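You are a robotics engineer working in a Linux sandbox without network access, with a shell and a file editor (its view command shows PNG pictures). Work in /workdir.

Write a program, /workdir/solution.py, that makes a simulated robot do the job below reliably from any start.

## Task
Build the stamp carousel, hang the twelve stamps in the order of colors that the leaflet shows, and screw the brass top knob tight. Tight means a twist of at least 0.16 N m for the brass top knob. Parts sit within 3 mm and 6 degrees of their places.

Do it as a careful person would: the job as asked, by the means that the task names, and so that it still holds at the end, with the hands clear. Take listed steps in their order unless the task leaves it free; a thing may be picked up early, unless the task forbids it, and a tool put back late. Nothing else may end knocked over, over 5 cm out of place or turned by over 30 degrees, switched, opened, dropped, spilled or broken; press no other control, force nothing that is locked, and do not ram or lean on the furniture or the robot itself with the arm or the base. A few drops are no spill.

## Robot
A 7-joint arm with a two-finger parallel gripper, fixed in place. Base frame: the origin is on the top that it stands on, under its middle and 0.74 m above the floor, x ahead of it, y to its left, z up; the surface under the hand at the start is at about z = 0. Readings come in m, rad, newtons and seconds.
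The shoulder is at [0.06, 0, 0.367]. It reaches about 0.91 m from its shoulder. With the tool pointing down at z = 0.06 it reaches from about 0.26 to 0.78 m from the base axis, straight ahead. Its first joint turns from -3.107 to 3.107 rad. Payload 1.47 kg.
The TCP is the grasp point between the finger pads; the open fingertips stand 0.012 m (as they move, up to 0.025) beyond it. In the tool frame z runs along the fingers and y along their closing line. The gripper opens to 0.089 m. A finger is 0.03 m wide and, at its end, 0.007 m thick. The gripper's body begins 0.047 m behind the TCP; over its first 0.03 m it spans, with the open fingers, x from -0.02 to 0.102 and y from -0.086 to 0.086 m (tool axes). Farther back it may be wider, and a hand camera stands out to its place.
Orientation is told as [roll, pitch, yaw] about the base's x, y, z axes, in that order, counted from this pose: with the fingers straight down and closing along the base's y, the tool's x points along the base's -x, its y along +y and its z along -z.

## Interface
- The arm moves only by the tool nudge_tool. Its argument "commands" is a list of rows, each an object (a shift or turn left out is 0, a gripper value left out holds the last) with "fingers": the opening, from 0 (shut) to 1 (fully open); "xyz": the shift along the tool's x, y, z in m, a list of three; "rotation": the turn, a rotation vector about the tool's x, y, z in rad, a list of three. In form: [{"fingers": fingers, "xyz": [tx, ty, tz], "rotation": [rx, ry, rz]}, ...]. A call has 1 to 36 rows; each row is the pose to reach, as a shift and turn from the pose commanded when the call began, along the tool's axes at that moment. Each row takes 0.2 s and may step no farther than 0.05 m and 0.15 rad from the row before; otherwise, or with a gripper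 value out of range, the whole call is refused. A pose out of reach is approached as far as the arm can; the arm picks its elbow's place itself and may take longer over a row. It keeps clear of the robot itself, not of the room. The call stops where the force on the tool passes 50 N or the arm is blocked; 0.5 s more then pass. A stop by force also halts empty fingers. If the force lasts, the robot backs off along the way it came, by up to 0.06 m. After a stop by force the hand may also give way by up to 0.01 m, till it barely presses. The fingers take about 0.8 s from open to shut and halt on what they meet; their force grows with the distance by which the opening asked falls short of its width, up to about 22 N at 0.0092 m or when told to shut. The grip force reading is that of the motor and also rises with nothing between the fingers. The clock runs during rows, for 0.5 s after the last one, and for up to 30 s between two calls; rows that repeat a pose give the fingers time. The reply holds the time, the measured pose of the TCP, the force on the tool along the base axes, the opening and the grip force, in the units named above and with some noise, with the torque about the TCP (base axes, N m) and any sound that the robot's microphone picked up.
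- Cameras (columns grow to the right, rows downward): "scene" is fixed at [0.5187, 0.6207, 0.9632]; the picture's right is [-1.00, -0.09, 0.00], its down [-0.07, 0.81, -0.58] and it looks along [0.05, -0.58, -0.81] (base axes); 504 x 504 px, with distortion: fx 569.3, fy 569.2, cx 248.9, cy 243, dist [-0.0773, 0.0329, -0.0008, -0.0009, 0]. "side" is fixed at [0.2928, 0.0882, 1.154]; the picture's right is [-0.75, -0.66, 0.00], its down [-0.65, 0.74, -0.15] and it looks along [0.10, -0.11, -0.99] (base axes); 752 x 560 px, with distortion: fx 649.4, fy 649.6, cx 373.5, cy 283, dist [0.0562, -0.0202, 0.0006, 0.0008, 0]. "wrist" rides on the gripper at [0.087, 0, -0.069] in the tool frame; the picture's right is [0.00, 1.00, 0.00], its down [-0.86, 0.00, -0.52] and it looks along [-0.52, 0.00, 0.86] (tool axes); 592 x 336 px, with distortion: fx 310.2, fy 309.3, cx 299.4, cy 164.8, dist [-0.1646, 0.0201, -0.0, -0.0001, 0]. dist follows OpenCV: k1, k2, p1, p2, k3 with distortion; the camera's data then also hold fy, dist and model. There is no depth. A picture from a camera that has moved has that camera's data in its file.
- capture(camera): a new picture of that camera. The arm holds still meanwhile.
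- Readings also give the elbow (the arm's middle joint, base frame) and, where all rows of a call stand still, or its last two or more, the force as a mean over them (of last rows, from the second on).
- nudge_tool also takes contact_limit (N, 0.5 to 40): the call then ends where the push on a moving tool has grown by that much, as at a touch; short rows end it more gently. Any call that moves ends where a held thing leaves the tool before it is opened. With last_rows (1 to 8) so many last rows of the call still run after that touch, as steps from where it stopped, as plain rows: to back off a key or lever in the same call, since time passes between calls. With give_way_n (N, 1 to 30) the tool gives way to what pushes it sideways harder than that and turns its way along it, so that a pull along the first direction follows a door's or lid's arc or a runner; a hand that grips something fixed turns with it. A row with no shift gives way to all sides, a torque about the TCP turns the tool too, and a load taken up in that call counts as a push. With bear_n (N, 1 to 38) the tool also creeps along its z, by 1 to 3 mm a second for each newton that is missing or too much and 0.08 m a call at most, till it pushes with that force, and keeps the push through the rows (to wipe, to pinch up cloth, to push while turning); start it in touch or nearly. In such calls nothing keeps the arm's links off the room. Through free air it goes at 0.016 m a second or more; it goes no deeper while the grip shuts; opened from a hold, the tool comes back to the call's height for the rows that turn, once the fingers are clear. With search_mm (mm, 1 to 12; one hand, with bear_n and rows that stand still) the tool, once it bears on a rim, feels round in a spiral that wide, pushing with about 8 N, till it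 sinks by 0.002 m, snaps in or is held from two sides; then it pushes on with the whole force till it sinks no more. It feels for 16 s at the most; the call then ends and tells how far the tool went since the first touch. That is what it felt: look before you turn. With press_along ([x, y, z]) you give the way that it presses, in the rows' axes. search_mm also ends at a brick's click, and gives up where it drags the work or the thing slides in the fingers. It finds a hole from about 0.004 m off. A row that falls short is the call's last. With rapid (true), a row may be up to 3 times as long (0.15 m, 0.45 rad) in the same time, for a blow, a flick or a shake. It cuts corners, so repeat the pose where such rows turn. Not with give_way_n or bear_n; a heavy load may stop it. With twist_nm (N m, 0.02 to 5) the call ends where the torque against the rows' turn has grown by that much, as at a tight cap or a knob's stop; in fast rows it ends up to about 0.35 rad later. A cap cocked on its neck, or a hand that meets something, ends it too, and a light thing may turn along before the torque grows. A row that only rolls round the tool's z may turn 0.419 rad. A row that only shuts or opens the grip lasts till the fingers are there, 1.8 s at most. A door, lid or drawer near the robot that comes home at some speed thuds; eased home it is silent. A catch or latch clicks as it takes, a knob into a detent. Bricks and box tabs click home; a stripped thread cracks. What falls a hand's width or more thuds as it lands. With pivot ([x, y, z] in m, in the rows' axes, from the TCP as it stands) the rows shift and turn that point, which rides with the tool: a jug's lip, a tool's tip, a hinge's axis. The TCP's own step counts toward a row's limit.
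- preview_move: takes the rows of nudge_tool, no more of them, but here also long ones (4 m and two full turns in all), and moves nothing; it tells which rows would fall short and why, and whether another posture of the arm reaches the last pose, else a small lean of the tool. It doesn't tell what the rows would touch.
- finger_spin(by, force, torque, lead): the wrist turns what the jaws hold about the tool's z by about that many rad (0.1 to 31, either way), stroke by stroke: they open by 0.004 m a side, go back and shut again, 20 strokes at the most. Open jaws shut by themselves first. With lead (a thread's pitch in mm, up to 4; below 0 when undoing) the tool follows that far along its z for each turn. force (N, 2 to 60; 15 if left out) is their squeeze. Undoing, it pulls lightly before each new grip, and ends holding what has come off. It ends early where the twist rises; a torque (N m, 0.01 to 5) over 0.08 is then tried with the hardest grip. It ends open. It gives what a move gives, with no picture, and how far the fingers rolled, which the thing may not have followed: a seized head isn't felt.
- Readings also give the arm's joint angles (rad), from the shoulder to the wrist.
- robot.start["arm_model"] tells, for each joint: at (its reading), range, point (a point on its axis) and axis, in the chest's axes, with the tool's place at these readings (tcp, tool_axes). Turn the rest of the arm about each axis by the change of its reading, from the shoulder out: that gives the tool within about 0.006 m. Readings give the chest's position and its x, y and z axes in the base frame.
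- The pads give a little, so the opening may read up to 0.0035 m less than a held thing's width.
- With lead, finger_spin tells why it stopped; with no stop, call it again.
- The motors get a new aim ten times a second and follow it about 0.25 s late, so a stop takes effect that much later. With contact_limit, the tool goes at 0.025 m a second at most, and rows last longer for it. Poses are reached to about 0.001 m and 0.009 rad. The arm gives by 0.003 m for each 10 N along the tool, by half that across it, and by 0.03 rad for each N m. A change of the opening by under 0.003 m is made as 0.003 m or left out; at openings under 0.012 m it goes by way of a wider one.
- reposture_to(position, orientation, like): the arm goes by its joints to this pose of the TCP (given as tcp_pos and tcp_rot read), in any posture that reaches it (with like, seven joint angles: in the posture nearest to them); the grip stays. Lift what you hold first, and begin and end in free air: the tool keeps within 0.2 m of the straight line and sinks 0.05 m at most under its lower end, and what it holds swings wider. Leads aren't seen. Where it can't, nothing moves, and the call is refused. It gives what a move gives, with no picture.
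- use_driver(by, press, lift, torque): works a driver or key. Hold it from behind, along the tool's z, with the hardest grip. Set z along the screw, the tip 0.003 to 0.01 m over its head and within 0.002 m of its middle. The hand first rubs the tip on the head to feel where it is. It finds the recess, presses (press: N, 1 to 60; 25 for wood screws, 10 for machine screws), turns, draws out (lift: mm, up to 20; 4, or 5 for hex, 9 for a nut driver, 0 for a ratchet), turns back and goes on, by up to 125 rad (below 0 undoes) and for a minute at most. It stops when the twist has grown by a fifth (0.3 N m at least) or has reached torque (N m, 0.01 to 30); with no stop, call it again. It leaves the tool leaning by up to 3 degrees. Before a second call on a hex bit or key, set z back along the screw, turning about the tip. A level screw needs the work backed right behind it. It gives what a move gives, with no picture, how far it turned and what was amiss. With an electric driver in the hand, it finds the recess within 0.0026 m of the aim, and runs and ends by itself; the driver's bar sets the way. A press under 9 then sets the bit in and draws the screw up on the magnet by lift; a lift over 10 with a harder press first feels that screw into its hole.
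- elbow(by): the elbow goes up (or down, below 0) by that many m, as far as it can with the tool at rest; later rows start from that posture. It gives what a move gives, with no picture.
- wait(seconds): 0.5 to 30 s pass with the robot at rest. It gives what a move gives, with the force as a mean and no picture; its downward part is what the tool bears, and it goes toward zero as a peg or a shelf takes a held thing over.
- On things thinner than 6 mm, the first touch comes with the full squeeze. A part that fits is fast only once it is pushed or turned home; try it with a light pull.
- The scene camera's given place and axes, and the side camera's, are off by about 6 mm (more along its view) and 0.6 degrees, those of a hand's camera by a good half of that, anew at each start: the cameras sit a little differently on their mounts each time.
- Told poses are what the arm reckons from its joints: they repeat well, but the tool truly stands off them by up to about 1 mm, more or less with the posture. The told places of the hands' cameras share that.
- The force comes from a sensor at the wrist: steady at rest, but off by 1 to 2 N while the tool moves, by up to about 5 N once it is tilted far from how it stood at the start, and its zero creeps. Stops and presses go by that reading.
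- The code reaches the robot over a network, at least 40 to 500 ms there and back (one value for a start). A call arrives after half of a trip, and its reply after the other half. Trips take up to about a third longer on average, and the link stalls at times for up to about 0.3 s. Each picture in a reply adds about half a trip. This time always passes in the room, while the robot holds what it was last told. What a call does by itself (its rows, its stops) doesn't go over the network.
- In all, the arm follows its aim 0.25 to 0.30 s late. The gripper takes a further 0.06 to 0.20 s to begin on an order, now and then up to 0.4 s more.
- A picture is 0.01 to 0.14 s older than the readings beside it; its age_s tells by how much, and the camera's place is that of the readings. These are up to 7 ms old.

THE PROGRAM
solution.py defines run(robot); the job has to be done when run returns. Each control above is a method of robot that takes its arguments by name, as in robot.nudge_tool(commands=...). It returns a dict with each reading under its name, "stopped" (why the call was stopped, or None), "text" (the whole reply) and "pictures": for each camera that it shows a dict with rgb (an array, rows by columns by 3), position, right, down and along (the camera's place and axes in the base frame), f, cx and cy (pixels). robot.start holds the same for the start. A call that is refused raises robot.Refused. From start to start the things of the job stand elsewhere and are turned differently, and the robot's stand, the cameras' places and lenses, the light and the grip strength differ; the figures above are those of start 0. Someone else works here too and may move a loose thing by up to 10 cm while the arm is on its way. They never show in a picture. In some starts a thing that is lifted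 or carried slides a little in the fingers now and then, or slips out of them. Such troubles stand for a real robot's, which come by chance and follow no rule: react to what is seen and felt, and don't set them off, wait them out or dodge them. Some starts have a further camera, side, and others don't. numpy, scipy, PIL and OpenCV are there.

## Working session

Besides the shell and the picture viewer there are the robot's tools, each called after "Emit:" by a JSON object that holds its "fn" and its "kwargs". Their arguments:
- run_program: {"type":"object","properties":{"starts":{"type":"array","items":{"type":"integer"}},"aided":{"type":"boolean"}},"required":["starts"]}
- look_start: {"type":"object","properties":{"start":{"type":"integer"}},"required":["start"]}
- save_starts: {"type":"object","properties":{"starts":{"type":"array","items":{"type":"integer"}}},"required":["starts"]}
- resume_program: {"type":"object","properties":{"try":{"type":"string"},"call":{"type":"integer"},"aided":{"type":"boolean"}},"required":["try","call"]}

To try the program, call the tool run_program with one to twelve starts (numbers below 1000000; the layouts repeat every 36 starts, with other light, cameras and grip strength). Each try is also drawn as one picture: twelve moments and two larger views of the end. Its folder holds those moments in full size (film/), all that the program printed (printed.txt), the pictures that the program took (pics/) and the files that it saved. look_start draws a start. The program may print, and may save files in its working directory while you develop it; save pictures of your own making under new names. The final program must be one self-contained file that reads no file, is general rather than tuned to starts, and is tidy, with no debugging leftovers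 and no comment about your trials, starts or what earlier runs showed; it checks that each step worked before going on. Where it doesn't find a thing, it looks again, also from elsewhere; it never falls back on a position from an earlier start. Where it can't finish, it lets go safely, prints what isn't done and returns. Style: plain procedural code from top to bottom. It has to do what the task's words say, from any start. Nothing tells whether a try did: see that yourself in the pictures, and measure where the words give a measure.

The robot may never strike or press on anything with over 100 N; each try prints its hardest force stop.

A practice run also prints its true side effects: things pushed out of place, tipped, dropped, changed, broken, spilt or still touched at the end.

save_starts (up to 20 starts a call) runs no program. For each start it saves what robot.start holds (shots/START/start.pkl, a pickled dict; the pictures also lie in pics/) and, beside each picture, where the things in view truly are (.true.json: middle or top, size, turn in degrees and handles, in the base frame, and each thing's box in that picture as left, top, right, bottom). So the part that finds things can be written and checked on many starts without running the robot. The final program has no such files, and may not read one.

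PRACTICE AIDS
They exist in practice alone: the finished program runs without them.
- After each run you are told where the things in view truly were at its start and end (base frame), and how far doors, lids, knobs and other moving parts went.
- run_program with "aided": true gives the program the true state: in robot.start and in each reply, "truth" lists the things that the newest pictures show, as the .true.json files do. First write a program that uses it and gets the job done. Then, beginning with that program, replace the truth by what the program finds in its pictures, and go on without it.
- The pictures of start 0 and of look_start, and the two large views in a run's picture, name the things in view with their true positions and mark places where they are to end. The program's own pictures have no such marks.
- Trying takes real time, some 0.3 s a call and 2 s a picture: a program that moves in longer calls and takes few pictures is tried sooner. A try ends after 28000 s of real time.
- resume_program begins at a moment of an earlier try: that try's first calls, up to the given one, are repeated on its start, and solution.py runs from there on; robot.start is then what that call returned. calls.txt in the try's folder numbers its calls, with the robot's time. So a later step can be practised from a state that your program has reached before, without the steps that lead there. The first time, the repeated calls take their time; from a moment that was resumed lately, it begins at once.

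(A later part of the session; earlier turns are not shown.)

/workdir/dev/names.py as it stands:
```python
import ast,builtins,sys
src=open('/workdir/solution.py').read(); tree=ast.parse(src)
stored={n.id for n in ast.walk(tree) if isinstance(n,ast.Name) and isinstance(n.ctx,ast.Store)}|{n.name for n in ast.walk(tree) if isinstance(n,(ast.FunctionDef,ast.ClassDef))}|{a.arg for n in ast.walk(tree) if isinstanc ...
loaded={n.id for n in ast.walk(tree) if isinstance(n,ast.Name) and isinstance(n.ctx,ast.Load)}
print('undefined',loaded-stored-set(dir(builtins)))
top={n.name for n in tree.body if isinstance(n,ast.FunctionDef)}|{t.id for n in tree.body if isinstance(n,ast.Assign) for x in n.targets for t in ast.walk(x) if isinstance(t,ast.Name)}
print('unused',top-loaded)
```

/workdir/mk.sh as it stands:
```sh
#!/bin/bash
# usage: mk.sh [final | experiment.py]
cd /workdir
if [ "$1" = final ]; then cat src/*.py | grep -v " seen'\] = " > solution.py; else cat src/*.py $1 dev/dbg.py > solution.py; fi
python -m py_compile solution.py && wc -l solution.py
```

Emit:
{"fn": "run_program", "kwargs": {"starts": [17,28,12,22,4,6], "aided": true}}

```text
start 17: the program ran to its end; ended at 1127 s after 459 calls; force stops 0; side effects: none; picture: runs/033_start17/film.png
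truly, at the start (base frame, m): carousel stand middle [0.545, 0.067, 0.115], turned -139.0 degrees; long sleeve middle [0.309, -0.026, 0.029], turned -135.0 degrees; large stamp rack middle [0.83, 0.28, 0.014], turned -124.0 degrees; red stamp middle [0.303, -0.208, 0.032], turned -135.0 degrees; orange stamp middle [0.39, -0.208, 0.032], turned -135.0 degrees; yellow stamp middle [0.346, -0.076, 0.032], turned -135.0 degrees; green stamp middle [0.434, -0.076, 0.032], turned -135.0 degrees; teal stamp middle [0.259, -0.164, 0.032], turned -135.0 degrees; blue stamp middle [0.478, -0.12, 0.032], turned -135.0 degrees; purple stamp middle [0.346, -0.164, 0.032], turned -135.0 degrees; pink stamp middle [0.346, -0.252, 0.032], turned -135.0 degrees; long sleeve middle [0.252, -0.083, 0.029], turned -135.0 degrees; small stamp rack middle [0.648, 0.231, 0.014], turned -124.0 degrees; black stamp middle [0.434, -0.164, 0.032], turned -135.0 degrees; white stamp middle [0.303, -0.12, 0.032], turned -135.0 degrees; brown stamp middle [0.39, -0.12, 0.032], turned -135.0 degrees
truly, at the end (base frame, m): carousel stand middle [0.545, 0.067, 0.115], turned -139.0 degrees; long sleeve middle [0.545, 0.067, 0.047], turned -167.0 degrees; large stamp rack middle [0.545, 0.068, 0.082], turned -140.0 degrees; red stamp middle [0.606, 0.063, 0.068], turned 175.0 degrees; orange stamp middle [0.593, 0.109, 0.066], turned -148.0 degrees; yellow stamp middle [0.55, 0.13, 0.066], turned -138.0 degrees; green stamp middle [0.506, 0.115, 0.066], turned -96.0 degrees; teal stamp middle [0.484, 0.073, 0.068], turned -6.0 degrees; blue stamp middle [0.499, 0.027, 0.069], turned -3.0 degrees; purple stamp middle [0.541, 0.006, 0.069], turned 41.0 degrees; pink stamp middle [0.585,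 0.021, 0.069], turned 131.0 degrees; long sleeve middle [0.545, 0.067, 0.117], turned -143.0 degrees; small stamp rack middle [0.545, 0.068, 0.152], turned -95.0 degrees; black stamp middle [0.585, 0.065, 0.138], turned 158.0 degrees; white stamp middle [0.549, 0.108, 0.137], turned -106.0 degrees; brown stamp middle [0.505, 0.07, 0.138], turned -78.0 degrees
t160 BELIEF SHIFTED with large rack
t743 TAKE OUT stamp for slot 2 of the small rack
t764 now at [0.3851 0.215  0.    ]
t1127 Done.

start 28: the program ran to its end; ended at 1107 s after 453 calls; force stops 0; side effects: none; picture: runs/033_start28/film.png
truly, at the start (base frame, m): carousel stand middle [0.503, 0.03, 0.115], turned -120.0 degrees; long sleeve middle [0.274, -0.062, 0.029], turned -135.0 degrees; large stamp rack middle [0.759, 0.256, 0.014], turned -133.0 degrees; red stamp middle [0.267, -0.243, 0.032], turned -135.0 degrees; orange stamp middle [0.355, -0.243, 0.032], turned -135.0 degrees; yellow stamp middle [0.311, -0.112, 0.032], turned -135.0 degrees; green stamp middle [0.399, -0.112, 0.032], turned -135.0 degrees; teal stamp middle [0.223, -0.199, 0.032], turned -135.0 degrees; blue stamp middle [0.443, -0.156, 0.032], turned -135.0 degrees; purple stamp middle [0.311, -0.199, 0.032], turned -135.0 degrees; pink stamp middle [0.311, -0.287, 0.032], turned -135.0 degrees; long sleeve middle [0.217, -0.118, 0.029], turned -135.0 degrees; small stamp rack middle [0.572, 0.233, 0.014], turned -133.0 degrees; black stamp middle [0.399, -0.199, 0.032], turned -135.0 degrees; white stamp middle [0.267, -0.156, 0.032], turned -135.0 degrees; brown stamp middle [0.355, -0.156, 0.032], turned -135.0 degrees
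truly, at the end (base frame, m): carousel stand middle [0.503, 0.03, 0.115], turned -120.0 degrees; long sleeve middle [0.503, 0.03, 0.047], turned -169.0 degrees; large stamp rack middle [0.504, 0.03, 0.082], turned 172.0 degrees; red stamp middle [0.553, 0.068, 0.067], turned -132.0 degrees; orange stamp middle [0.511, 0.092, 0.066], turned -100.0 degrees; yellow stamp middle [0.467, 0.079, 0.066], turned -94.0 degrees; green stamp middle [0.442, 0.037, 0.067], turned -53.0 degrees; teal stamp middle [0.455, -0.009, 0.068], turned 82.0 degrees; blue stamp middle [0.496, -0.032, 0.069], turned 65.0 degrees; purple stamp middle [0.542, -0.019, 0.069], turned 82.0 degrees; pink stamp middle [0.565, 0.022, 0.068], turned 171.0 degrees; long sleeve middle [0.503, 0.03, 0.117], turned -109.0 degrees; small stamp rack middle [0.504, 0.03, 0.152], turned -145.0 degrees; black stamp middle [0.536, 0.053, 0.137], turned -158.0 degrees; white stamp middle [0.48, 0.062, 0.137], turned -53.0 degrees; brown stamp middle [0.471, 0.005, 0.138], turned -39.0 degrees
t155 BELIEF SHIFTED with large rack
t737 TAKE OUT stamp for slot 2 of the small rack
t758 now at [0.3936 0.2186 0.    ]
t1107 Done.

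start 12: the program ran to its end; ended at 1137 s after 437 calls; force stops 0; side effects: none; picture: runs/033_start12/film.png
truly, at the start (base frame, m): carousel stand middle [0.31, 0.424, 0.115], turned -76.0 degrees; long sleeve middle [0.237, 0.2, 0.029], turned -90.0 degrees; large stamp rack middle [0.362, 0.735, 0.014], turned -90.0 degrees; red stamp middle [0.361, 0.067, 0.032], turned -90.0 degrees; orange stamp middle [0.423, 0.129, 0.032], turned -90.0 degrees; yellow stamp middle [0.299, 0.191, 0.032], turned -90.0 degrees; green stamp middle [0.361, 0.253, 0.032], turned -90.0 degrees; teal stamp middle [0.299, 0.067, 0.032], turned -90.0 degrees; blue stamp middle [0.423, 0.253, 0.032], turned -90.0 degrees; purple stamp middle [0.361, 0.129, 0.032], turned -90.0 degrees; pink stamp middle [0.423, 0.067, 0.032], turned -90.0 degrees; long sleeve middle [0.237, 0.12, 0.029], turned -90.0 degrees; small stamp rack middle [0.24, 0.592, 0.014], turned -90.0 degrees; black stamp middle [0.423, 0.191, 0.032], turned -90.0 degrees; white stamp middle [0.299, 0.129, 0.032], turned -90.0 degrees; brown stamp middle [0.361, 0.191, 0.032], turned -90.0 degrees
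truly, at the end (base frame, m): carousel stand middle [0.31, 0.424, 0.115], turned -77.0 degrees; long sleeve middle [0.31, 0.424, 0.047], turned -80.0 degrees; large stamp rack middle [0.31, 0.424, 0.082], turned -80.0 degrees; red stamp middle [0.372, 0.436, 0.069], turned 123.0 degrees; orange stamp middle [0.346, 0.475, 0.068], turned -141.0 degrees; yellow stamp middle [0.3, 0.486, 0.066], turned -121.0 degrees; green stamp middle [0.26, 0.46, 0.066], turned -79.0 degrees; teal stamp middle [0.25, 0.414, 0.067], turned -2.0 degrees; blue stamp middle [0.276, 0.373, 0.068], turned 10.0 degrees; purple stamp middle [0.322, 0.363, 0.069], turned 58.0 degrees; pink stamp middle [0.362, 0.39, 0.069], turned 105.0 degrees; long sleeve middle [0.31, 0.424, 0.117], turned -48.0 degrees; small stamp rack middle [0.31, 0.425, 0.152], turned -81.0 degrees; black stamp middle [0.35, 0.432, 0.138], turned 170.0 degrees; white stamp middle [0.305, 0.464, 0.137], turned -102.0 degrees; brown stamp middle [0.272, 0.417, 0.137], turned -58.0 degrees
t161 BELIEF SHIFTED with large rack
t741 TAKE OUT stamp for slot 3 of the small rack
t763 now at [0.097  0.3894 0.    ]
t1137 Done.

start 22: the program ran to its end; ended at 1225 s after 434 calls; force stops 0; side effects: none; picture: runs/033_start22/film.png
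truly, at the start (base frame, m): carousel stand middle [0.416, -0.339, 0.115], turned 169.0 degrees; long sleeve middle [0.2, -0.237, 0.029], turned -180.0 degrees; large stamp rack middle [0.774, -0.346, 0.014], turned -173.0 degrees; red stamp middle [0.067, -0.361, 0.032], turned -180.0 degrees; orange stamp middle [0.129, -0.423, 0.032], turned -180.0 degrees; yellow stamp middle [0.191, -0.299, 0.032], turned -180.0 degrees; green stamp middle [0.253, -0.361, 0.032], turned -180.0 degrees; teal stamp middle [0.067, -0.299, 0.032], turned -180.0 degrees; blue stamp middle [0.253, -0.423, 0.032], turned -180.0 degrees; purple stamp middle [0.129, -0.361, 0.032], turned -180.0 degrees; pink stamp middle [0.067, -0.423, 0.032], turned -180.0 degrees; long sleeve middle [0.12, -0.237, 0.029], turned -180.0 degrees; small stamp rack middle [0.618, -0.242, 0.014], turned -173.0 degrees; black stamp middle [0.191, -0.423, 0.032], turned -180.0 degrees; white stamp middle [0.129, -0.299, 0.032], turned -180.0 degrees; brown stamp middle [0.191, -0.361, 0.032], turned -180.0 degrees
truly, at the end (base frame, m): carousel stand middle [0.416, -0.339, 0.115], turned 169.0 degrees; long sleeve middle [0.416, -0.339, 0.047], turned 134.0 degrees; large stamp rack middle [0.417, -0.339, 0.082], turned 128.0 degrees; red stamp middle [0.464, -0.301, 0.066], turned -138.0 degrees; orange stamp middle [0.425, -0.278, 0.067], turned -99.0 degrees; yellow stamp middle [0.378, -0.291, 0.068], turned -96.0 degrees; green stamp middle [0.354, -0.333, 0.069], turned -47.0 degrees; teal stamp middle [0.368, -0.379, 0.069], turned 84.0 degrees; blue stamp middle [0.41, -0.401, 0.069], turned 66.0 degrees; purple stamp middle [0.455, -0.389, 0.068], turned 172.0 degrees; pink stamp middle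 [0.478, -0.347, 0.067], turned 176.0 degrees; long sleeve middle [0.416, -0.339, 0.117], turned -148.0 degrees; small stamp rack middle [0.417, -0.339, 0.152], turned -143.0 degrees; black stamp middle [0.448, -0.315, 0.137], turned -154.0 degrees; white stamp middle [0.393, -0.308, 0.138], turned -61.0 degrees; brown stamp middle [0.386, -0.364, 0.139], turned -38.0 degrees
t489 TAKE OUT stamp for slot 2 of the large rack
t510 now at [ 0.4328 -0.1221  0.    ]
t669 BELIEF SHIFTED with small rack
t1225 Done.

start 4: the program ran to its end; ended at 1186 s after 471 calls; force stops 0; side effects: none; picture: runs/033_start4/film.png
truly, at the start (base frame, m): carousel stand middle [0.4, -0.366, 0.115], turned -177.0 degrees; long sleeve middle [0.2, -0.237, 0.029], turned -180.0 degrees; large stamp rack middle [0.738, -0.368, 0.014], turned 171.0 degrees; red stamp middle [0.067, -0.361, 0.032], turned -180.0 degrees; orange stamp middle [0.129, -0.423, 0.032], turned -180.0 degrees; yellow stamp middle [0.191, -0.299, 0.032], turned -180.0 degrees; green stamp middle [0.253, -0.361, 0.032], turned -180.0 degrees; teal stamp middle [0.067, -0.299, 0.032], turned -180.0 degrees; blue stamp middle [0.253, -0.423, 0.032], turned -180.0 degrees; purple stamp middle [0.129, -0.361, 0.032], turned -180.0 degrees; pink stamp middle [0.067, -0.423, 0.032], turned -180.0 degrees; long sleeve middle [0.12, -0.237, 0.029], turned -180.0 degrees; small stamp rack middle [0.616, -0.224, 0.014], turned 171.0 degrees; black stamp middle [0.191, -0.423, 0.032], turned -180.0 degrees; white stamp middle [0.129, -0.299, 0.032], turned -180.0 degrees; brown stamp middle [0.191, -0.361, 0.032], turned -180.0 degrees
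truly, at the end (base frame, m): carousel stand middle [0.401, -0.367, 0.115], turned -177.0 degrees; long sleeve middle [0.401, -0.366, 0.047], turned 153.0 degrees; large stamp rack middle [0.401, -0.367, 0.082], turned 164.0 degrees; red stamp middle [0.455, -0.336, 0.066], turned -144.0 degrees; orange stamp middle [0.418, -0.307, 0.066], turned -106.0 degrees; yellow stamp middle [0.372, -0.313, 0.067], turned 7.0 degrees; green stamp middle [0.342, -0.351, 0.069], turned -55.0 degrees; teal stamp middle [0.348, -0.397, 0.069], turned 76.0 degrees; blue stamp middle [0.385, -0.427, 0.069], turned 81.0 degrees; purple stamp middle [0.432, -0.421, 0.068], turned 113.0 degrees; pink stamp middle [0.46, -0.382, 0.067], turned -148.0 degrees; long sleeve middle [0.401, -0.366, 0.117], turned -157.0 degrees; small stamp rack middle [0.401, -0.366, 0.152], turned -152.0 degrees; black stamp middle [0.436, -0.347, 0.137], turned -144.0 degrees; white stamp middle [0.383, -0.331, 0.137], turned -68.0 degrees; brown stamp middle [0.367, -0.386, 0.139], turned -44.0 degrees
t496 TAKE OUT stamp for slot 2 of the large rack
t516 now at [ 0.4165 -0.1504  0.    ]
t652 BELIEF SHIFTED with small rack
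t1186 Done.

start 6: the program ran to its end; ended at 1166 s after 447 calls; force stops 0; side effects: none; picture: runs/033_start6/film.png
truly, at the start (base frame, m): carousel stand middle [0.473, 0.089, 0.115], turned -144.0 degrees; long sleeve middle [0.274, 0.009, 0.029], turned -135.0 degrees; large stamp rack middle [0.789, 0.312, 0.014], turned -126.0 degrees; red stamp middle [0.267, -0.173, 0.032], turned -135.0 degrees; orange stamp middle [0.355, -0.173, 0.032], turned -135.0 degrees; yellow stamp middle [0.311, -0.041, 0.032], turned -135.0 degrees; green stamp middle [0.399, -0.041, 0.032], turned -135.0 degrees; teal stamp middle [0.223, -0.129, 0.032], turned -135.0 degrees; blue stamp middle [0.443, -0.085, 0.032], turned -135.0 degrees; purple stamp middle [0.311, -0.129, 0.032], turned -135.0 degrees; pink stamp middle [0.311, -0.216, 0.032], turned -135.0 degrees; long sleeve middle [0.217, -0.047, 0.029], turned -135.0 degrees; small stamp rack middle [0.607, 0.267, 0.014], turned -126.0 degrees; black stamp middle [0.399, -0.129, 0.032], turned -135.0 degrees; white stamp middle [0.267, -0.085, 0.032], turned -135.0 degrees; brown stamp middle [0.355, -0.085, 0.032], turned -135.0 degrees
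truly, at the end (base frame, m): carousel stand middle [0.473, 0.089, 0.115], turned -144.0 degrees; long sleeve middle [0.473, 0.089, 0.047], turned -164.0 degrees; large stamp rack middle [0.474, 0.089, 0.082], turned -138.0 degrees; red stamp middle [0.536, 0.086, 0.067], turned 177.0 degrees; orange stamp middle [0.52, 0.129, 0.066], turned -151.0 degrees; yellow stamp middle [0.478, 0.151, 0.066], turned -133.0 degrees; green stamp middle [0.433, 0.135, 0.067], turned -53.0 degrees; teal stamp middle [0.413, 0.092, 0.068], turned 41.0 degrees; blue stamp middle [0.429, 0.047, 0.069], turned -2.0 degrees; purple stamp middle [0.471, 0.027, 0.069], turned 40.0 degrees; pink stamp middle [0.515, 0.043, 0.069], turned 134.0 degrees; long sleeve middle [0.473, 0.089, 0.117], turned -116.0 degrees; small stamp rack middle [0.474, 0.089, 0.152], turned -92.0 degrees; black stamp middle [0.514, 0.087, 0.138], turned 161.0 degrees; white stamp middle [0.476, 0.129, 0.137], turned -92.0 degrees; brown stamp middle [0.433, 0.089, 0.138], turned -75.0 degrees
t482 TAKE OUT stamp for slot 4 of the large rack
t502 now at [0.364  0.2743 0.    ]
t642 BELIEF SHIFTED with small rack
t1166 Done.
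```

```bash
cd /workdir && diff -r src dev/src_030 && echo "src unchanged since run 030" && ./mk.sh final && python dev/names.py; echo "long lines:"; awk 'length>120' solution.py; echo "seen:"; grep -n "seen'" solution.py; echo "files/prints/truth:"; grep -nE "open\(|pickle|truth|print\(|import |np\.load|imread|imwrite" solution.py; echo "comments:"; grep -nE '^\s*#' solution.py | grep -v -- '-----'; python -m pyflakes solution.py 2>&1 | head
```

```text
src unchanged since run 030
1947 solution.py
undefined set()
unused {'run'}
long lines:
seen:
343:            'offsets': offsets, 'seen': pixels + offsets[:, None] * normals}
354:            offsets = ((pair['seen'] - project(pair['view'], thing['p'] + arms)) * normals).sum(1)
files/prints/truth:
1:import cv2
2:import numpy as np
3:from scipy.optimize import linear_sum_assignment
4:from scipy.spatial.transform import Rotation
1892:            print(f'Trying again: {trouble}.')
1922:            print(f'While letting go: {trouble}.')
1942:        print('Done.')
1945:        print(f"Not done: {trouble}. Not in place: {', '.join(missing) or 'no part that was found'}. "
comments:
8:# Round parts as stacks of convex slices; a slice is a list of (radius, height) rings in mm.
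21:# Racks: number of slots, radius of the disc, of a slot's bottom and of a hung stamp.
503:# A round part on its side: how far its axis is turned from the vertical, and the height of its foot's middle.
666:# For each part: its width in the fingers, their opening round it, the lowest height on it that they may reach,
667:# and the lean of the hand that suits its place.
816:# No camera shows what hangs over the table, so the hand stays as low as the job allows.
820:# The edges of the plate that the arm stands on.
982:        # A shoulder that has turned right round swings the hand as it turns back, least so with the upper arm upright.
1027:    # A held rack hides the middle of the picture, so the place is then seen past its side.
1391:    # Beside a fallen part, a finger may land on a tray's rim and still reach below the part's middle.
1634:# How far a stamp's neck moves sideways in its slot before it takes the rack along.
1870:    # Weak fingers slip before they reach the higher twist; the lower one is still above what counts as tight.
python3.13: No module named pyflakes
```

Emit:
{"fn": "run_program", "kwargs": {"starts": [132,133,134,135,136,137,138,139,140,141,142,143]}}

```text
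start 132: the program ran to its end; ended at 1000 s after 386 calls; force stops 0; side effects: none; picture: runs/034_start132/film.png
truly, at the start (base frame, m): carousel stand middle [0.404, 0.036, 0.115], turned -133.0 degrees; long sleeve middle [0.203, -0.062, 0.029], turned -135.0 degrees; large stamp rack middle [0.691, 0.227, 0.014], turned -136.0 degrees; red stamp middle [0.197, -0.243, 0.032], turned -135.0 degrees; orange stamp middle [0.284, -0.243, 0.032], turned -135.0 degrees; yellow stamp middle [0.24, -0.112, 0.032], turned -135.0 degrees; green stamp middle [0.328, -0.112, 0.032], turned -135.0 degrees; teal stamp middle [0.153, -0.199, 0.032], turned -135.0 degrees; blue stamp middle [0.372, -0.156, 0.032], turned -135.0 degrees; purple stamp middle [0.24, -0.199, 0.032], turned -135.0 degrees; pink stamp middle [0.24, -0.287, 0.032], turned -135.0 degrees; long sleeve middle [0.146, -0.118, 0.029], turned -135.0 degrees; small stamp rack middle [0.503, 0.216, 0.014], turned -136.0 degrees; black stamp middle [0.328, -0.199, 0.032], turned -135.0 degrees; white stamp middle [0.197, -0.156, 0.032], turned -135.0 degrees; brown stamp middle [0.284, -0.156, 0.032], turned -135.0 degrees
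truly, at the end (base frame, m): carousel stand middle [0.404, 0.036, 0.115], turned -133.0 degrees; long sleeve middle [0.404, 0.036, 0.047], turned -134.0 degrees; large stamp rack middle [0.404, 0.036, 0.082], turned 177.0 degrees; red stamp middle [0.45, 0.077, 0.067], turned -120.0 degrees; orange stamp middle [0.406, 0.098, 0.066], turned -85.0 degrees; yellow stamp middle [0.362, 0.081, 0.066], turned -4.0 degrees; green stamp middle [0.342, 0.037, 0.068], turned -47.0 degrees; teal stamp middle [0.358, -0.007, 0.069], turned 138.0 degrees; blue stamp middle [0.401, -0.027, 0.069], turned 73.0 degrees; purple stamp middle [0.446, -0.011, 0.069], turned 130.0 degrees; pink stamp middle [0.465, 0.033, 0.068], turned -140.0 degrees; small stamp rack middle [0.404, 0.036, 0.152], turned -135.0 degrees; black stamp middle [0.432, 0.065, 0.137], turned -139.0 degrees; white stamp middle [0.375, 0.064, 0.137], turned 29.0 degrees; brown stamp middle [0.375, 0.008, 0.138], turned 109.0 degrees; grey stamp middle [0.433, 0.008, 0.138], turned -179.0 degrees
Done.

start 133: the program ran to its end; ended at 1008 s after 384 calls; force stops 0; side effects: none; picture: runs/034_start133/film.png
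truly, at the start (base frame, m): carousel stand middle [0.471, 0.028, 0.115], turned -130.0 degrees; long sleeve middle [0.244, -0.02, 0.029], turned -135.0 degrees; large stamp rack middle [0.702, 0.246, 0.014], turned -141.0 degrees; red stamp middle [0.237, -0.202, 0.032], turned -135.0 degrees; orange stamp middle [0.325, -0.202, 0.032], turned -135.0 degrees; yellow stamp middle [0.282, -0.07, 0.032], turned -135.0 degrees; green stamp middle [0.369, -0.071, 0.032], turned -135.0 degrees; teal stamp middle [0.194, -0.158, 0.032], turned -135.0 degrees; blue stamp middle [0.413, -0.115, 0.032], turned -135.0 degrees; purple stamp middle [0.281, -0.158, 0.032], turned -135.0 degrees; pink stamp middle [0.281, -0.246, 0.032], turned -135.0 degrees; long sleeve middle [0.188, -0.076, 0.029], turned -135.0 degrees; small stamp rack middle [0.514, 0.25, 0.014], turned -141.0 degrees; black stamp middle [0.369, -0.158, 0.032], turned -135.0 degrees; white stamp middle [0.238, -0.114, 0.032], turned -135.0 degrees; brown stamp middle [0.325, -0.114, 0.032], turned -135.0 degrees
truly, at the end (base frame, m): carousel stand middle [0.471, 0.028, 0.115], turned -130.0 degrees; long sleeve middle [0.471, 0.028, 0.047], turned -161.0 degrees; large stamp rack middle [0.471, 0.028, 0.082], turned -136.0 degrees; red stamp middle [0.514, 0.071, 0.066], turned -128.0 degrees; orange stamp middle [0.472, 0.09, 0.066], turned -95.0 degrees; yellow stamp middle [0.427, 0.073, 0.066], turned -53.0 degrees; green stamp middle [0.408, 0.028, 0.068], turned -37.0 degrees; teal stamp middle [0.426, -0.016, 0.069], turned 89.0 degrees; blue stamp middle [0.47, -0.034, 0.069], turned 93.0 degrees; purple stamp middle [0.515, -0.016, 0.069], turned 137.0 degrees; pink stamp middle [0.532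, 0.028, 0.068], turned 133.0 degrees; long sleeve middle [0.471, 0.028, 0.117], turned -98.0 degrees; small stamp rack middle [0.471, 0.028, 0.152], turned -135.0 degrees; black stamp middle [0.499, 0.057, 0.137], turned -123.0 degrees; white stamp middle [0.443, 0.057, 0.137], turned -19.0 degrees; brown stamp middle [0.443, 0.001, 0.138], turned -26.0 degrees
Done.

start 134: the program ran to its end; ended at 1019 s after 375 calls; force stops 0; side effects: none; picture: runs/034_start134/film.png
truly, at the start (base frame, m): carousel stand middle [0.44, 0.053, 0.115], turned -125.0 degrees; long sleeve middle [0.238, -0.026, 0.029], turned -135.0 degrees; large stamp rack middle [0.728, 0.309, 0.014], turned -118.0 degrees; red stamp middle [0.232, -0.208, 0.032], turned -135.0 degrees; orange stamp middle [0.32, -0.208, 0.032], turned -135.0 degrees; yellow stamp middle [0.276, -0.076, 0.032], turned -135.0 degrees; green stamp middle [0.363, -0.076, 0.032], turned -135.0 degrees; teal stamp middle [0.188, -0.164, 0.032], turned -135.0 degrees; blue stamp middle [0.407, -0.12, 0.032], turned -135.0 degrees; purple stamp middle [0.276, -0.164, 0.032], turned -135.0 degrees; pink stamp middle [0.276, -0.252, 0.032], turned -135.0 degrees; long sleeve middle [0.182, -0.083, 0.029], turned -135.0 degrees; small stamp rack middle [0.553, 0.239, 0.014], turned -118.0 degrees; black stamp middle [0.363, -0.164, 0.032], turned -135.0 degrees; white stamp middle [0.232, -0.12, 0.032], turned -135.0 degrees; brown stamp middle [0.32, -0.12, 0.032], turned -135.0 degrees
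truly, at the end (base frame, m): carousel stand middle [0.44, 0.053, 0.115], turned -125.0 degrees; long sleeve middle [0.439, 0.053, 0.047], turned -155.0 degrees; large stamp rack middle [0.44, 0.053, 0.082], turned -139.0 degrees; red stamp middle [0.503, 0.049, 0.068], turned 180.0 degrees; orange stamp middle [0.486, 0.094, 0.067], turned -143.0 degrees; yellow stamp middle [0.443, 0.114, 0.066], turned -99.0 degrees; green stamp middle [0.399, 0.099, 0.066], turned -92.0 degrees; teal stamp middle [0.378, 0.056, 0.067], turned 42.0 degrees; blue stamp middle [0.394, 0.011, 0.069], turned -2.0 degrees; purple stamp middle [0.435, -0.008, 0.069], turned 72.0 degrees; pink stamp middle [0.481, 0.007, 0.069], turned 132.0 degrees; long sleeve middle [0.44, 0.053, 0.117], turned -18.0 degrees; small stamp rack middle [0.44, 0.053, 0.152], turned -93.0 degrees; black stamp middle [0.48, 0.051, 0.138], turned 162.0 degrees; white stamp middle [0.442, 0.093, 0.137], turned -65.0 degrees; brown stamp middle [0.401, 0.054, 0.138], turned -77.0 degrees
Done.

start 135: the program ran to its end; ended at 1003 s after 386 calls; force stops 0; side effects: none; picture: runs/034_start135/film.png
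truly, at the start (base frame, m): carousel stand middle [0.538, 0.107, 0.115], turned -140.0 degrees; long sleeve middle [0.309, 0.045, 0.029], turned -135.0 degrees; large stamp rack middle [0.804, 0.349, 0.014], turned -130.0 degrees; red stamp middle [0.303, -0.137, 0.032], turned -135.0 degrees; orange stamp middle [0.39, -0.137, 0.032], turned -135.0 degrees; yellow stamp middle [0.346, -0.006, 0.032], turned -135.0 degrees; green stamp middle [0.434, -0.006, 0.032], turned -135.0 degrees; teal stamp middle [0.259, -0.093, 0.032], turned -135.0 degrees; blue stamp middle [0.478, -0.049, 0.032], turned -135.0 degrees; purple stamp middle [0.346, -0.093, 0.032], turned -135.0 degrees; pink stamp middle [0.346, -0.181, 0.032], turned -135.0 degrees; long sleeve middle [0.252, -0.012, 0.029], turned -135.0 degrees; small stamp rack middle [0.619, 0.319, 0.014], turned -130.0 degrees; black stamp middle [0.434, -0.093, 0.032], turned -135.0 degrees; white stamp middle [0.303, -0.049, 0.032], turned -135.0 degrees; brown stamp middle [0.39, -0.049, 0.032], turned -135.0 degrees
truly, at the end (base frame, m): carousel stand middle [0.538, 0.107, 0.115], turned -140.0 degrees; long sleeve middle [0.538, 0.107, 0.047], turned -172.0 degrees; large stamp rack middle [0.538, 0.107, 0.082], turned -173.0 degrees; red stamp middle [0.577, 0.156, 0.066], turned -139.0 degrees; orange stamp middle [0.532, 0.169, 0.066], turned -98.0 degrees; yellow stamp middle [0.49, 0.145, 0.067], turned -85.0 degrees; green stamp middle [0.478, 0.099, 0.068], turned -37.0 degrees; teal stamp middle [0.501, 0.058, 0.069], turned 97.0 degrees; blue stamp middle [0.547, 0.045, 0.069], turned 145.0 degrees; purple stamp middle [0.588, 0.069, 0.069], turned 94.0 degrees; pink stamp middle [0.6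, 0.114, 0.067], turned 145.0 degrees; small stamp rack middle [0.538, 0.107, 0.152], turned -128.0 degrees; black stamp middle [0.564, 0.139, 0.137], turned -153.0 degrees; white stamp middle [0.507, 0.131, 0.137], turned -62.0 degrees; brown stamp middle [0.515, 0.075, 0.139], turned -19.0 degrees; grey stamp middle [0.571, 0.082, 0.138], turned 63.0 degrees
Done.

start 136: the program ran to its end; ended at 1002 s after 400 calls; force stops 0; side effects: none; picture: runs/034_start136/film.png
truly, at the start (base frame, m): carousel stand middle [0.503, 0.03, 0.115], turned -120.0 degrees; long sleeve middle [0.274, -0.062, 0.029], turned -135.0 degrees; large stamp rack middle [0.759, 0.256, 0.014], turned -133.0 degrees; red stamp middle [0.267, -0.243, 0.032], turned -135.0 degrees; orange stamp middle [0.355, -0.243, 0.032], turned -135.0 degrees; yellow stamp middle [0.311, -0.112, 0.032], turned -135.0 degrees; green stamp middle [0.399, -0.112, 0.032], turned -135.0 degrees; teal stamp middle [0.223, -0.199, 0.032], turned -135.0 degrees; blue stamp middle [0.443, -0.156, 0.032], turned -135.0 degrees; purple stamp middle [0.311, -0.199, 0.032], turned -135.0 degrees; pink stamp middle [0.311, -0.287, 0.032], turned -135.0 degrees; long sleeve middle [0.217, -0.118, 0.029], turned -135.0 degrees; small stamp rack middle [0.572, 0.233, 0.014], turned -133.0 degrees; black stamp middle [0.399, -0.199, 0.032], turned -135.0 degrees; white stamp middle [0.267, -0.156, 0.032], turned -135.0 degrees; brown stamp middle [0.355, -0.156, 0.032], turned -135.0 degrees
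truly, at the end (base frame, m): carousel stand middle [0.503, 0.03, 0.115], turned -120.0 degrees; long sleeve middle [0.503, 0.03, 0.047], turned -151.0 degrees; large stamp rack middle [0.503, 0.03, 0.082], turned -136.0 degrees; red stamp middle [0.548, 0.074, 0.067], turned -128.0 degrees; orange stamp middle [0.504, 0.092, 0.066], turned -94.0 degrees; yellow stamp middle [0.459, 0.075, 0.066], turned -90.0 degrees; green stamp middle [0.44, 0.031, 0.067], turned 38.0 degrees; teal stamp middle [0.458, -0.013, 0.069], turned 87.0 degrees; blue stamp middle [0.502, -0.031, 0.069], turned 71.0 degrees; purple stamp middle [0.546, -0.013, 0.069], turned 88.0 degrees; pink stamp middle [0.566, 0.03, 0.068], turned 177.0 degrees; long sleeve middle [0.503, 0.03, 0.117], turned -106.0 degrees; small stamp rack middle [0.503, 0.03, 0.152], turned -135.0 degrees; black stamp middle [0.53, 0.059, 0.137], turned -147.0 degrees; white stamp middle [0.474, 0.058, 0.137], turned -53.0 degrees; brown stamp middle [0.475, 0.003, 0.138], turned -30.0 degrees
Done.

start 137: the program ran to its end; ended at 1005 s after 402 calls; force stops 0; side effects: none; picture: runs/034_start137/film.png
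truly, at the start (base frame, m): carousel stand middle [0.454, 0.085, 0.115], turned -153.0 degrees; long sleeve middle [0.238, -0.026, 0.029], turned -135.0 degrees; large stamp rack middle [0.735, 0.264, 0.014], turned -143.0 degrees; red stamp middle [0.232, -0.208, 0.032], turned -135.0 degrees; orange stamp middle [0.32, -0.208, 0.032], turned -135.0 degrees; yellow stamp middle [0.276, -0.076, 0.032], turned -135.0 degrees; green stamp middle [0.363, -0.076, 0.032], turned -135.0 degrees; teal stamp middle [0.188, -0.164, 0.032], turned -135.0 degrees; blue stamp middle [0.407, -0.12, 0.032], turned -135.0 degrees; purple stamp middle [0.276, -0.164, 0.032], turned -135.0 degrees; pink stamp middle [0.276, -0.252, 0.032], turned -135.0 degrees; long sleeve middle [0.182, -0.083, 0.029], turned -135.0 degrees; small stamp rack middle [0.547, 0.277, 0.014], turned -143.0 degrees; black stamp middle [0.363, -0.164, 0.032], turned -135.0 degrees; white stamp middle [0.232, -0.12, 0.032], turned -135.0 degrees; brown stamp middle [0.32, -0.12, 0.032], turned -135.0 degrees
truly, at the end (base frame, m): carousel stand middle [0.454, 0.085, 0.115], turned -153.0 degrees; long sleeve middle [0.454, 0.085, 0.047], turned -154.0 degrees; large stamp rack middle [0.454, 0.085, 0.082], turned -178.0 degrees; red stamp middle [0.515, 0.088, 0.067], turned -165.0 degrees; orange stamp middle [0.496, 0.131, 0.066], turned -133.0 degrees; yellow stamp middle [0.452, 0.148, 0.066], turned -91.0 degrees; green stamp middle [0.41, 0.127, 0.067], turned -86.0 degrees; teal stamp middle [0.393, 0.083, 0.068], turned 47.0 degrees; blue stamp middle [0.413, 0.039, 0.069], turned 2.0 degrees; purple stamp middle [0.458, 0.024, 0.069], turned 90.0 degrees; pink stamp middle [0.5,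 0.044, 0.068], turned 139.0 degrees; long sleeve middle [0.454, 0.085, 0.117], turned -10.0 degrees; small stamp rack middle [0.454, 0.085, 0.152], turned -88.0 degrees; black stamp middle [0.494, 0.086, 0.137], turned 168.0 degrees; white stamp middle [0.453, 0.125, 0.137], turned -59.0 degrees; brown stamp middle [0.414, 0.083, 0.138], turned -66.0 degrees
Done.

start 138: the program ran to its end; ended at 1172 s after 457 calls; force stops 0; side effects: none; picture: runs/034_start138/film.png
truly, at the start (base frame, m): carousel stand middle [0.397, -0.361, 0.115], turned 168.0 degrees; long sleeve middle [0.2, -0.237, 0.029], turned -180.0 degrees; large stamp rack middle [0.75, -0.393, 0.014], turned 161.0 degrees; red stamp middle [0.067, -0.361, 0.032], turned -180.0 degrees; orange stamp middle [0.129, -0.423, 0.032], turned -180.0 degrees; yellow stamp middle [0.191, -0.299, 0.032], turned -180.0 degrees; green stamp middle [0.253, -0.361, 0.032], turned -180.0 degrees; teal stamp middle [0.067, -0.299, 0.032], turned -180.0 degrees; blue stamp middle [0.253, -0.423, 0.032], turned -180.0 degrees; purple stamp middle [0.129, -0.361, 0.032], turned -180.0 degrees; pink stamp middle [0.067, -0.423, 0.032], turned -180.0 degrees; long sleeve middle [0.12, -0.237, 0.029], turned -180.0 degrees; small stamp rack middle [0.656, -0.23, 0.014], turned 161.0 degrees; black stamp middle [0.191, -0.423, 0.032], turned -180.0 degrees; white stamp middle [0.129, -0.299, 0.032], turned -180.0 degrees; brown stamp middle [0.191, -0.361, 0.032], turned -180.0 degrees
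truly, at the end (base frame, m): carousel stand middle [0.397, -0.361, 0.115], turned 168.0 degrees; long sleeve middle [0.397, -0.361, 0.047], turned 133.0 degrees; large stamp rack middle [0.397, -0.361, 0.082], turned 125.0 degrees; red stamp middle [0.447, -0.325, 0.066], turned -140.0 degrees; orange stamp middle [0.407, -0.3, 0.067], turned -105.0 degrees; yellow stamp middle [0.36, -0.311, 0.068], turned -5.0 degrees; green stamp middle [0.335, -0.352, 0.069], turned -51.0 degrees; teal stamp middle [0.346, -0.398, 0.069], turned 81.0 degrees; blue stamp middle [0.386, -0.424, 0.069], turned 85.0 degrees; purple stamp middle [0.434, -0.413, 0.068], turned -170.0 degrees; pink stamp middle [0.458, -0.371, 0.066], turned 173.0 degrees; long sleeve middle [0.397, -0.361, 0.117], turned -147.0 degrees; small stamp rack middle [0.397, -0.362, 0.152], turned -143.0 degrees; black stamp middle [0.428, -0.338, 0.137], turned 175.0 degrees; white stamp middle [0.372, -0.331, 0.138], turned -62.0 degrees; brown stamp middle [0.366, -0.386, 0.139], turned -39.0 degrees
Trying again: the long sleeve slipped out of the fingers.
Trying again: the stamp for slot 3 of the large rack slipped out of the fingers.
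Trying again: the arm was stopped on its way: stopped in row 9: the held thing left the tool; the commanded pose is now the measured one.
Trying again: the stamp for slot 3 of the large rack slipped out of the fingers.
Done.

start 139: the program ran to its end; ended at 1021 s after 392 calls; force stops 0; side effects: none; picture: runs/034_start139/film.png
truly, at the start (base frame, m): carousel stand middle [0.554, 0.043, 0.115], turned -130.0 degrees; long sleeve middle [0.309, -0.026, 0.029], turned -135.0 degrees; large stamp rack middle [0.792, 0.255, 0.014], turned -144.0 degrees; red stamp middle [0.303, -0.208, 0.032], turned -135.0 degrees; orange stamp middle [0.39, -0.208, 0.032], turned -135.0 degrees; yellow stamp middle [0.346, -0.076, 0.032], turned -135.0 degrees; green stamp middle [0.434, -0.076, 0.032], turned -135.0 degrees; teal stamp middle [0.259, -0.164, 0.032], turned -135.0 degrees; blue stamp middle [0.478, -0.12, 0.032], turned -135.0 degrees; purple stamp middle [0.346, -0.164, 0.032], turned -135.0 degrees; pink stamp middle [0.346, -0.252, 0.032], turned -135.0 degrees; long sleeve middle [0.252, -0.083, 0.029], turned -135.0 degrees; small stamp rack middle [0.605, 0.27, 0.014], turned -144.0 degrees; black stamp middle [0.434, -0.164, 0.032], turned -135.0 degrees; white stamp middle [0.303, -0.12, 0.032], turned -135.0 degrees; brown stamp middle [0.39, -0.12, 0.032], turned -135.0 degrees
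truly, at the end (base frame, m): carousel stand middle [0.554, 0.043, 0.115], turned -130.0 degrees; long sleeve middle [0.554, 0.043, 0.047], turned -174.0 degrees; large stamp rack middle [0.554, 0.043, 0.082], turned 173.0 degrees; red stamp middle [0.604, 0.081, 0.067], turned -141.0 degrees; orange stamp middle [0.561, 0.105, 0.066], turned -105.0 degrees; yellow stamp middle [0.515, 0.091, 0.067], turned -95.0 degrees; green stamp middle [0.493, 0.049, 0.068], turned -52.0 degrees; teal stamp middle [0.506, 0.003, 0.069], turned 38.0 degrees; blue stamp middle [0.548, -0.019, 0.069], turned 85.0 degrees; purple stamp middle [0.594, -0.007, 0.069], turned 83.0 degrees; pink stamp middle [0.616, 0.036, 0.068], turned 175.0 degrees; long sleeve middle [0.554, 0.043, 0.117], turned -132.0 degrees; small stamp rack middle [0.554, 0.043, 0.152], turned -141.0 degrees; black stamp middle [0.587, 0.068, 0.137], turned -158.0 degrees; white stamp middle [0.531, 0.074, 0.137], turned -65.0 degrees; brown stamp middle [0.524, 0.017, 0.138], turned -30.0 degrees
Done.

start 140: the program ran to its end; ended at 1012 s after 389 calls; force stops 0; side effects: none; picture: runs/034_start140/film.png
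truly, at the start (base frame, m): carousel stand middle [0.453, -0.042, 0.115], turned -139.0 degrees; long sleeve middle [0.238, -0.097, 0.029], turned -135.0 degrees; large stamp rack middle [0.711, 0.231, 0.014], turned -111.0 degrees; red stamp middle [0.232, -0.279, 0.032], turned -135.0 degrees; orange stamp middle [0.32, -0.279, 0.032], turned -135.0 degrees; yellow stamp middle [0.276, -0.147, 0.032], turned -135.0 degrees; green stamp middle [0.363, -0.147, 0.032], turned -135.0 degrees; teal stamp middle [0.188, -0.235, 0.032], turned -135.0 degrees; blue stamp middle [0.407, -0.191, 0.032], turned -135.0 degrees; purple stamp middle [0.276, -0.235, 0.032], turned -135.0 degrees; pink stamp middle [0.276, -0.322, 0.032], turned -135.0 degrees; long sleeve middle [0.182, -0.153, 0.029], turned -135.0 degrees; small stamp rack middle [0.547, 0.14, 0.014], turned -111.0 degrees; black stamp middle [0.363, -0.235, 0.032], turned -135.0 degrees; white stamp middle [0.232, -0.191, 0.032], turned -135.0 degrees; brown stamp middle [0.32, -0.191, 0.032], turned -135.0 degrees
truly, at the end (base frame, m): carousel stand middle [0.453, -0.042, 0.115], turned -139.0 degrees; long sleeve middle [0.452, -0.042, 0.047], turned -170.0 degrees; large stamp rack middle [0.453, -0.042, 0.082], turned -105.0 degrees; red stamp middle [0.506, -0.011, 0.067], turned -133.0 degrees; orange stamp middle [0.468, 0.017, 0.066], turned -75.0 degrees; yellow stamp middle [0.421, 0.012, 0.066], turned -67.0 degrees; green stamp middle [0.392, -0.026, 0.067], turned -55.0 degrees; teal stamp middle [0.4, -0.073, 0.069], turned 76.0 degrees; blue stamp middle [0.437, -0.102, 0.069], turned 74.0 degrees; purple stamp middle [0.485, -0.095, 0.069], turned 119.0 degrees; pink stamp middle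 [0.512, -0.058, 0.068], turned -153.0 degrees; long sleeve middle [0.453, -0.042, 0.117], turned -23.0 degrees; small stamp rack middle [0.453, -0.042, 0.152], turned -148.0 degrees; black stamp middle [0.487, -0.02, 0.137], turned -139.0 degrees; white stamp middle [0.431, -0.009, 0.137], turned -42.0 degrees; brown stamp middle [0.418, -0.063, 0.138], turned -39.0 degrees
Done.

start 141: the program ran to its end; ended at 1047 s after 401 calls; force stops 0; side effects: none; picture: runs/034_start141/film.png
truly, at the start (base frame, m): carousel stand middle [0.532, 0.026, 0.115], turned -132.0 degrees; long sleeve middle [0.309, -0.026, 0.029], turned -135.0 degrees; large stamp rack middle [0.823, 0.274, 0.014], turned -127.0 degrees; red stamp middle [0.303, -0.208, 0.032], turned -135.0 degrees; orange stamp middle [0.39, -0.208, 0.032], turned -135.0 degrees; yellow stamp middle [0.346, -0.076, 0.032], turned -135.0 degrees; green stamp middle [0.434, -0.076, 0.032], turned -135.0 degrees; teal stamp middle [0.259, -0.164, 0.032], turned -135.0 degrees; blue stamp middle [0.478, -0.12, 0.032], turned -135.0 degrees; purple stamp middle [0.346, -0.164, 0.032], turned -135.0 degrees; pink stamp middle [0.346, -0.252, 0.032], turned -135.0 degrees; long sleeve middle [0.252, -0.083, 0.029], turned -135.0 degrees; small stamp rack middle [0.639, 0.234, 0.014], turned -127.0 degrees; black stamp middle [0.434, -0.164, 0.032], turned -135.0 degrees; white stamp middle [0.303, -0.12, 0.032], turned -135.0 degrees; brown stamp middle [0.39, -0.12, 0.032], turned -135.0 degrees
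truly, at the end (base frame, m): carousel stand middle [0.532, 0.026, 0.115], turned -132.0 degrees; long sleeve middle [0.532, 0.026, 0.047], turned -165.0 degrees; large stamp rack middle [0.533, 0.026, 0.082], turned 175.0 degrees; red stamp middle [0.579, 0.066, 0.067], turned -139.0 degrees; orange stamp middle [0.537, 0.087, 0.066], turned -103.0 degrees; yellow stamp middle [0.493, 0.072, 0.066], turned -92.0 degrees; green stamp middle [0.471, 0.031, 0.068], turned -41.0 degrees; teal stamp middle [0.486, -0.014, 0.069], turned 41.0 degrees; blue stamp middle [0.529, -0.035, 0.069], turned 86.0 degrees; purple stamp middle [0.573, -0.022, 0.069], turned 87.0 degrees; pink stamp middle [0.595, 0.021, 0.068], turned 177.0 degrees; long sleeve middle [0.532, 0.026, 0.117], turned -135.0 degrees; small stamp rack middle [0.533, 0.026, 0.152], turned -140.0 degrees; black stamp middle [0.564, 0.051, 0.137], turned 175.0 degrees; white stamp middle [0.508, 0.056, 0.137], turned -62.0 degrees; brown stamp middle [0.502, 0.0, 0.138], turned -32.0 degrees
Done.

start 142: the program ran to its end; ended at 1225 s after 429 calls; force stops 0; side effects: none; picture: runs/034_start142/film.png
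truly, at the start (base frame, m): carousel stand middle [0.574, 0.07, 0.115], turned -136.0 degrees; long sleeve middle [0.344, 0.009, 0.029], turned -135.0 degrees; large stamp rack middle [0.821, 0.288, 0.014], turned -139.0 degrees; red stamp middle [0.338, -0.173, 0.032], turned -135.0 degrees; orange stamp middle [0.426, -0.173, 0.032], turned -135.0 degrees; yellow stamp middle [0.382, -0.041, 0.032], turned -135.0 degrees; green stamp middle [0.47, -0.041, 0.032], turned -135.0 degrees; teal stamp middle [0.294, -0.129, 0.032], turned -135.0 degrees; blue stamp middle [0.513, -0.085, 0.032], turned -135.0 degrees; purple stamp middle [0.382, -0.129, 0.032], turned -135.0 degrees; pink stamp middle [0.382, -0.216, 0.032], turned -135.0 degrees; long sleeve middle [0.288, -0.047, 0.029], turned -135.0 degrees; small stamp rack middle [0.633, 0.286, 0.014], turned -139.0 degrees; black stamp middle [0.47, -0.129, 0.032], turned -135.0 degrees; white stamp middle [0.338, -0.085, 0.032], turned -135.0 degrees; brown stamp middle [0.426, -0.085, 0.032], turned -135.0 degrees
truly, at the end (base frame, m): carousel stand middle [0.574, 0.07, 0.115], turned -137.0 degrees; long sleeve middle [0.574, 0.07, 0.047], turned -169.0 degrees; large stamp rack middle [0.575, 0.07, 0.082], turned -176.0 degrees; red stamp middle [0.615, 0.116, 0.066], turned -140.0 degrees; orange stamp middle [0.57, 0.131, 0.066], turned -100.0 degrees; yellow stamp middle [0.528, 0.11, 0.067], turned -85.0 degrees; green stamp middle [0.513, 0.064, 0.068], turned -15.0 degrees; teal stamp middle [0.534, 0.022, 0.069], turned 47.0 degrees; blue stamp middle [0.58, 0.007, 0.069], turned 89.0 degrees; purple stamp middle [0.622, 0.028, 0.069], turned 95.0 degrees; pink stamp middle [0.637, 0.074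, 0.068], turned -173.0 degrees; long sleeve middle [0.574, 0.07, 0.117], turned -142.0 degrees; small stamp rack middle [0.575, 0.07, 0.152], turned -130.0 degrees; black stamp middle [0.601, 0.101, 0.137], turned -153.0 degrees; white stamp middle [0.544, 0.094, 0.137], turned -54.0 degrees; brown stamp middle [0.549, 0.038, 0.138], turned -18.0 degrees
Done.

start 143: the program ran to its end; ended at 1091 s after 356 calls; force stops 0; side effects: none; picture: runs/034_start143/film.png
truly, at the start (base frame, m): carousel stand middle [0.429, 0.0, 0.115], turned -128.0 degrees; long sleeve middle [0.203, -0.062, 0.029], turned -135.0 degrees; large stamp rack middle [0.666, 0.24, 0.014], turned -133.0 degrees; red stamp middle [0.197, -0.243, 0.032], turned -135.0 degrees; orange stamp middle [0.284, -0.243, 0.032], turned -135.0 degrees; yellow stamp middle [0.24, -0.112, 0.032], turned -135.0 degrees; green stamp middle [0.328, -0.112, 0.032], turned -135.0 degrees; teal stamp middle [0.153, -0.199, 0.032], turned -135.0 degrees; blue stamp middle [0.372, -0.156, 0.032], turned -135.0 degrees; purple stamp middle [0.24, -0.199, 0.032], turned -135.0 degrees; pink stamp middle [0.24, -0.287, 0.032], turned -135.0 degrees; long sleeve middle [0.146, -0.118, 0.029], turned -135.0 degrees; small stamp rack middle [0.479, 0.217, 0.014], turned -133.0 degrees; black stamp middle [0.328, -0.199, 0.032], turned -135.0 degrees; white stamp middle [0.197, -0.156, 0.032], turned -135.0 degrees; brown stamp middle [0.284, -0.156, 0.032], turned -135.0 degrees
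truly, at the end (base frame, m): carousel stand middle [0.43, -0.001, 0.115], turned -129.0 degrees; long sleeve middle [0.43, -0.001, 0.047], turned -133.0 degrees; large stamp rack middle [0.43, -0.001, 0.082], turned -148.0 degrees; red stamp middle [0.481, 0.032, 0.067], turned -128.0 degrees; orange stamp middle [0.443, 0.059, 0.066], turned -95.0 degrees; yellow stamp middle [0.397, 0.05, 0.066], turned -14.0 degrees; green stamp middle [0.37, 0.011, 0.067], turned -55.0 degrees; teal stamp middle [0.378, -0.035, 0.069], turned 125.0 degrees; blue stamp middle [0.417, -0.061, 0.069], turned 82.0 degrees; purple stamp middle [0.463, -0.052, 0.069], turned 122.0 degrees; pink stamp middle [0.49, -0.013, 0.068], turned -149.0 degrees; long sleeve middle [0.43, -0.001, 0.117], turned -20.0 degrees; small stamp rack middle [0.43, 0.0, 0.152], turned -148.0 degrees; black stamp middle [0.463, 0.022, 0.137], turned -149.0 degrees; white stamp middle [0.408, 0.033, 0.137], turned -4.0 degrees; brown stamp middle [0.397, -0.023, 0.138], turned 100.0 degrees
Done.
```

```bash
cd /workdir && cp solution.py dev/final_034.py && ls runs/034_start138 runs/034_start138/film | head -40; head -5 runs/034_start138/calls.txt | cut -c1-250; echo ...; grep -nE "left the tool|thud" runs/034_*/calls.txt | cut -c1-260; grep -h finger_spin runs/034_start138/calls.txt | cut -c1-260
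```

```text
runs/034_start138:
calls.txt
film
film.png
pics
printed.txt
solution.py

runs/034_start138/film:
00_0s.png
01_59s.png
02_115s.png
03_170s.png
04_220s.png
05_282s.png
06_354s.png
07_440s.png
08_549s.png
09_756s.png
10_936s.png
11_1172s.png
1 1.5 s nudge_tool
2 10.1 s nudge_tool
3 10.2 s capture
4 13.6 s nudge_tool
5 13.8 s capture
...
444 1054.0 s finger_spin
445 1114.1 s finger_spin
446 1150.5 s finger_spin
```

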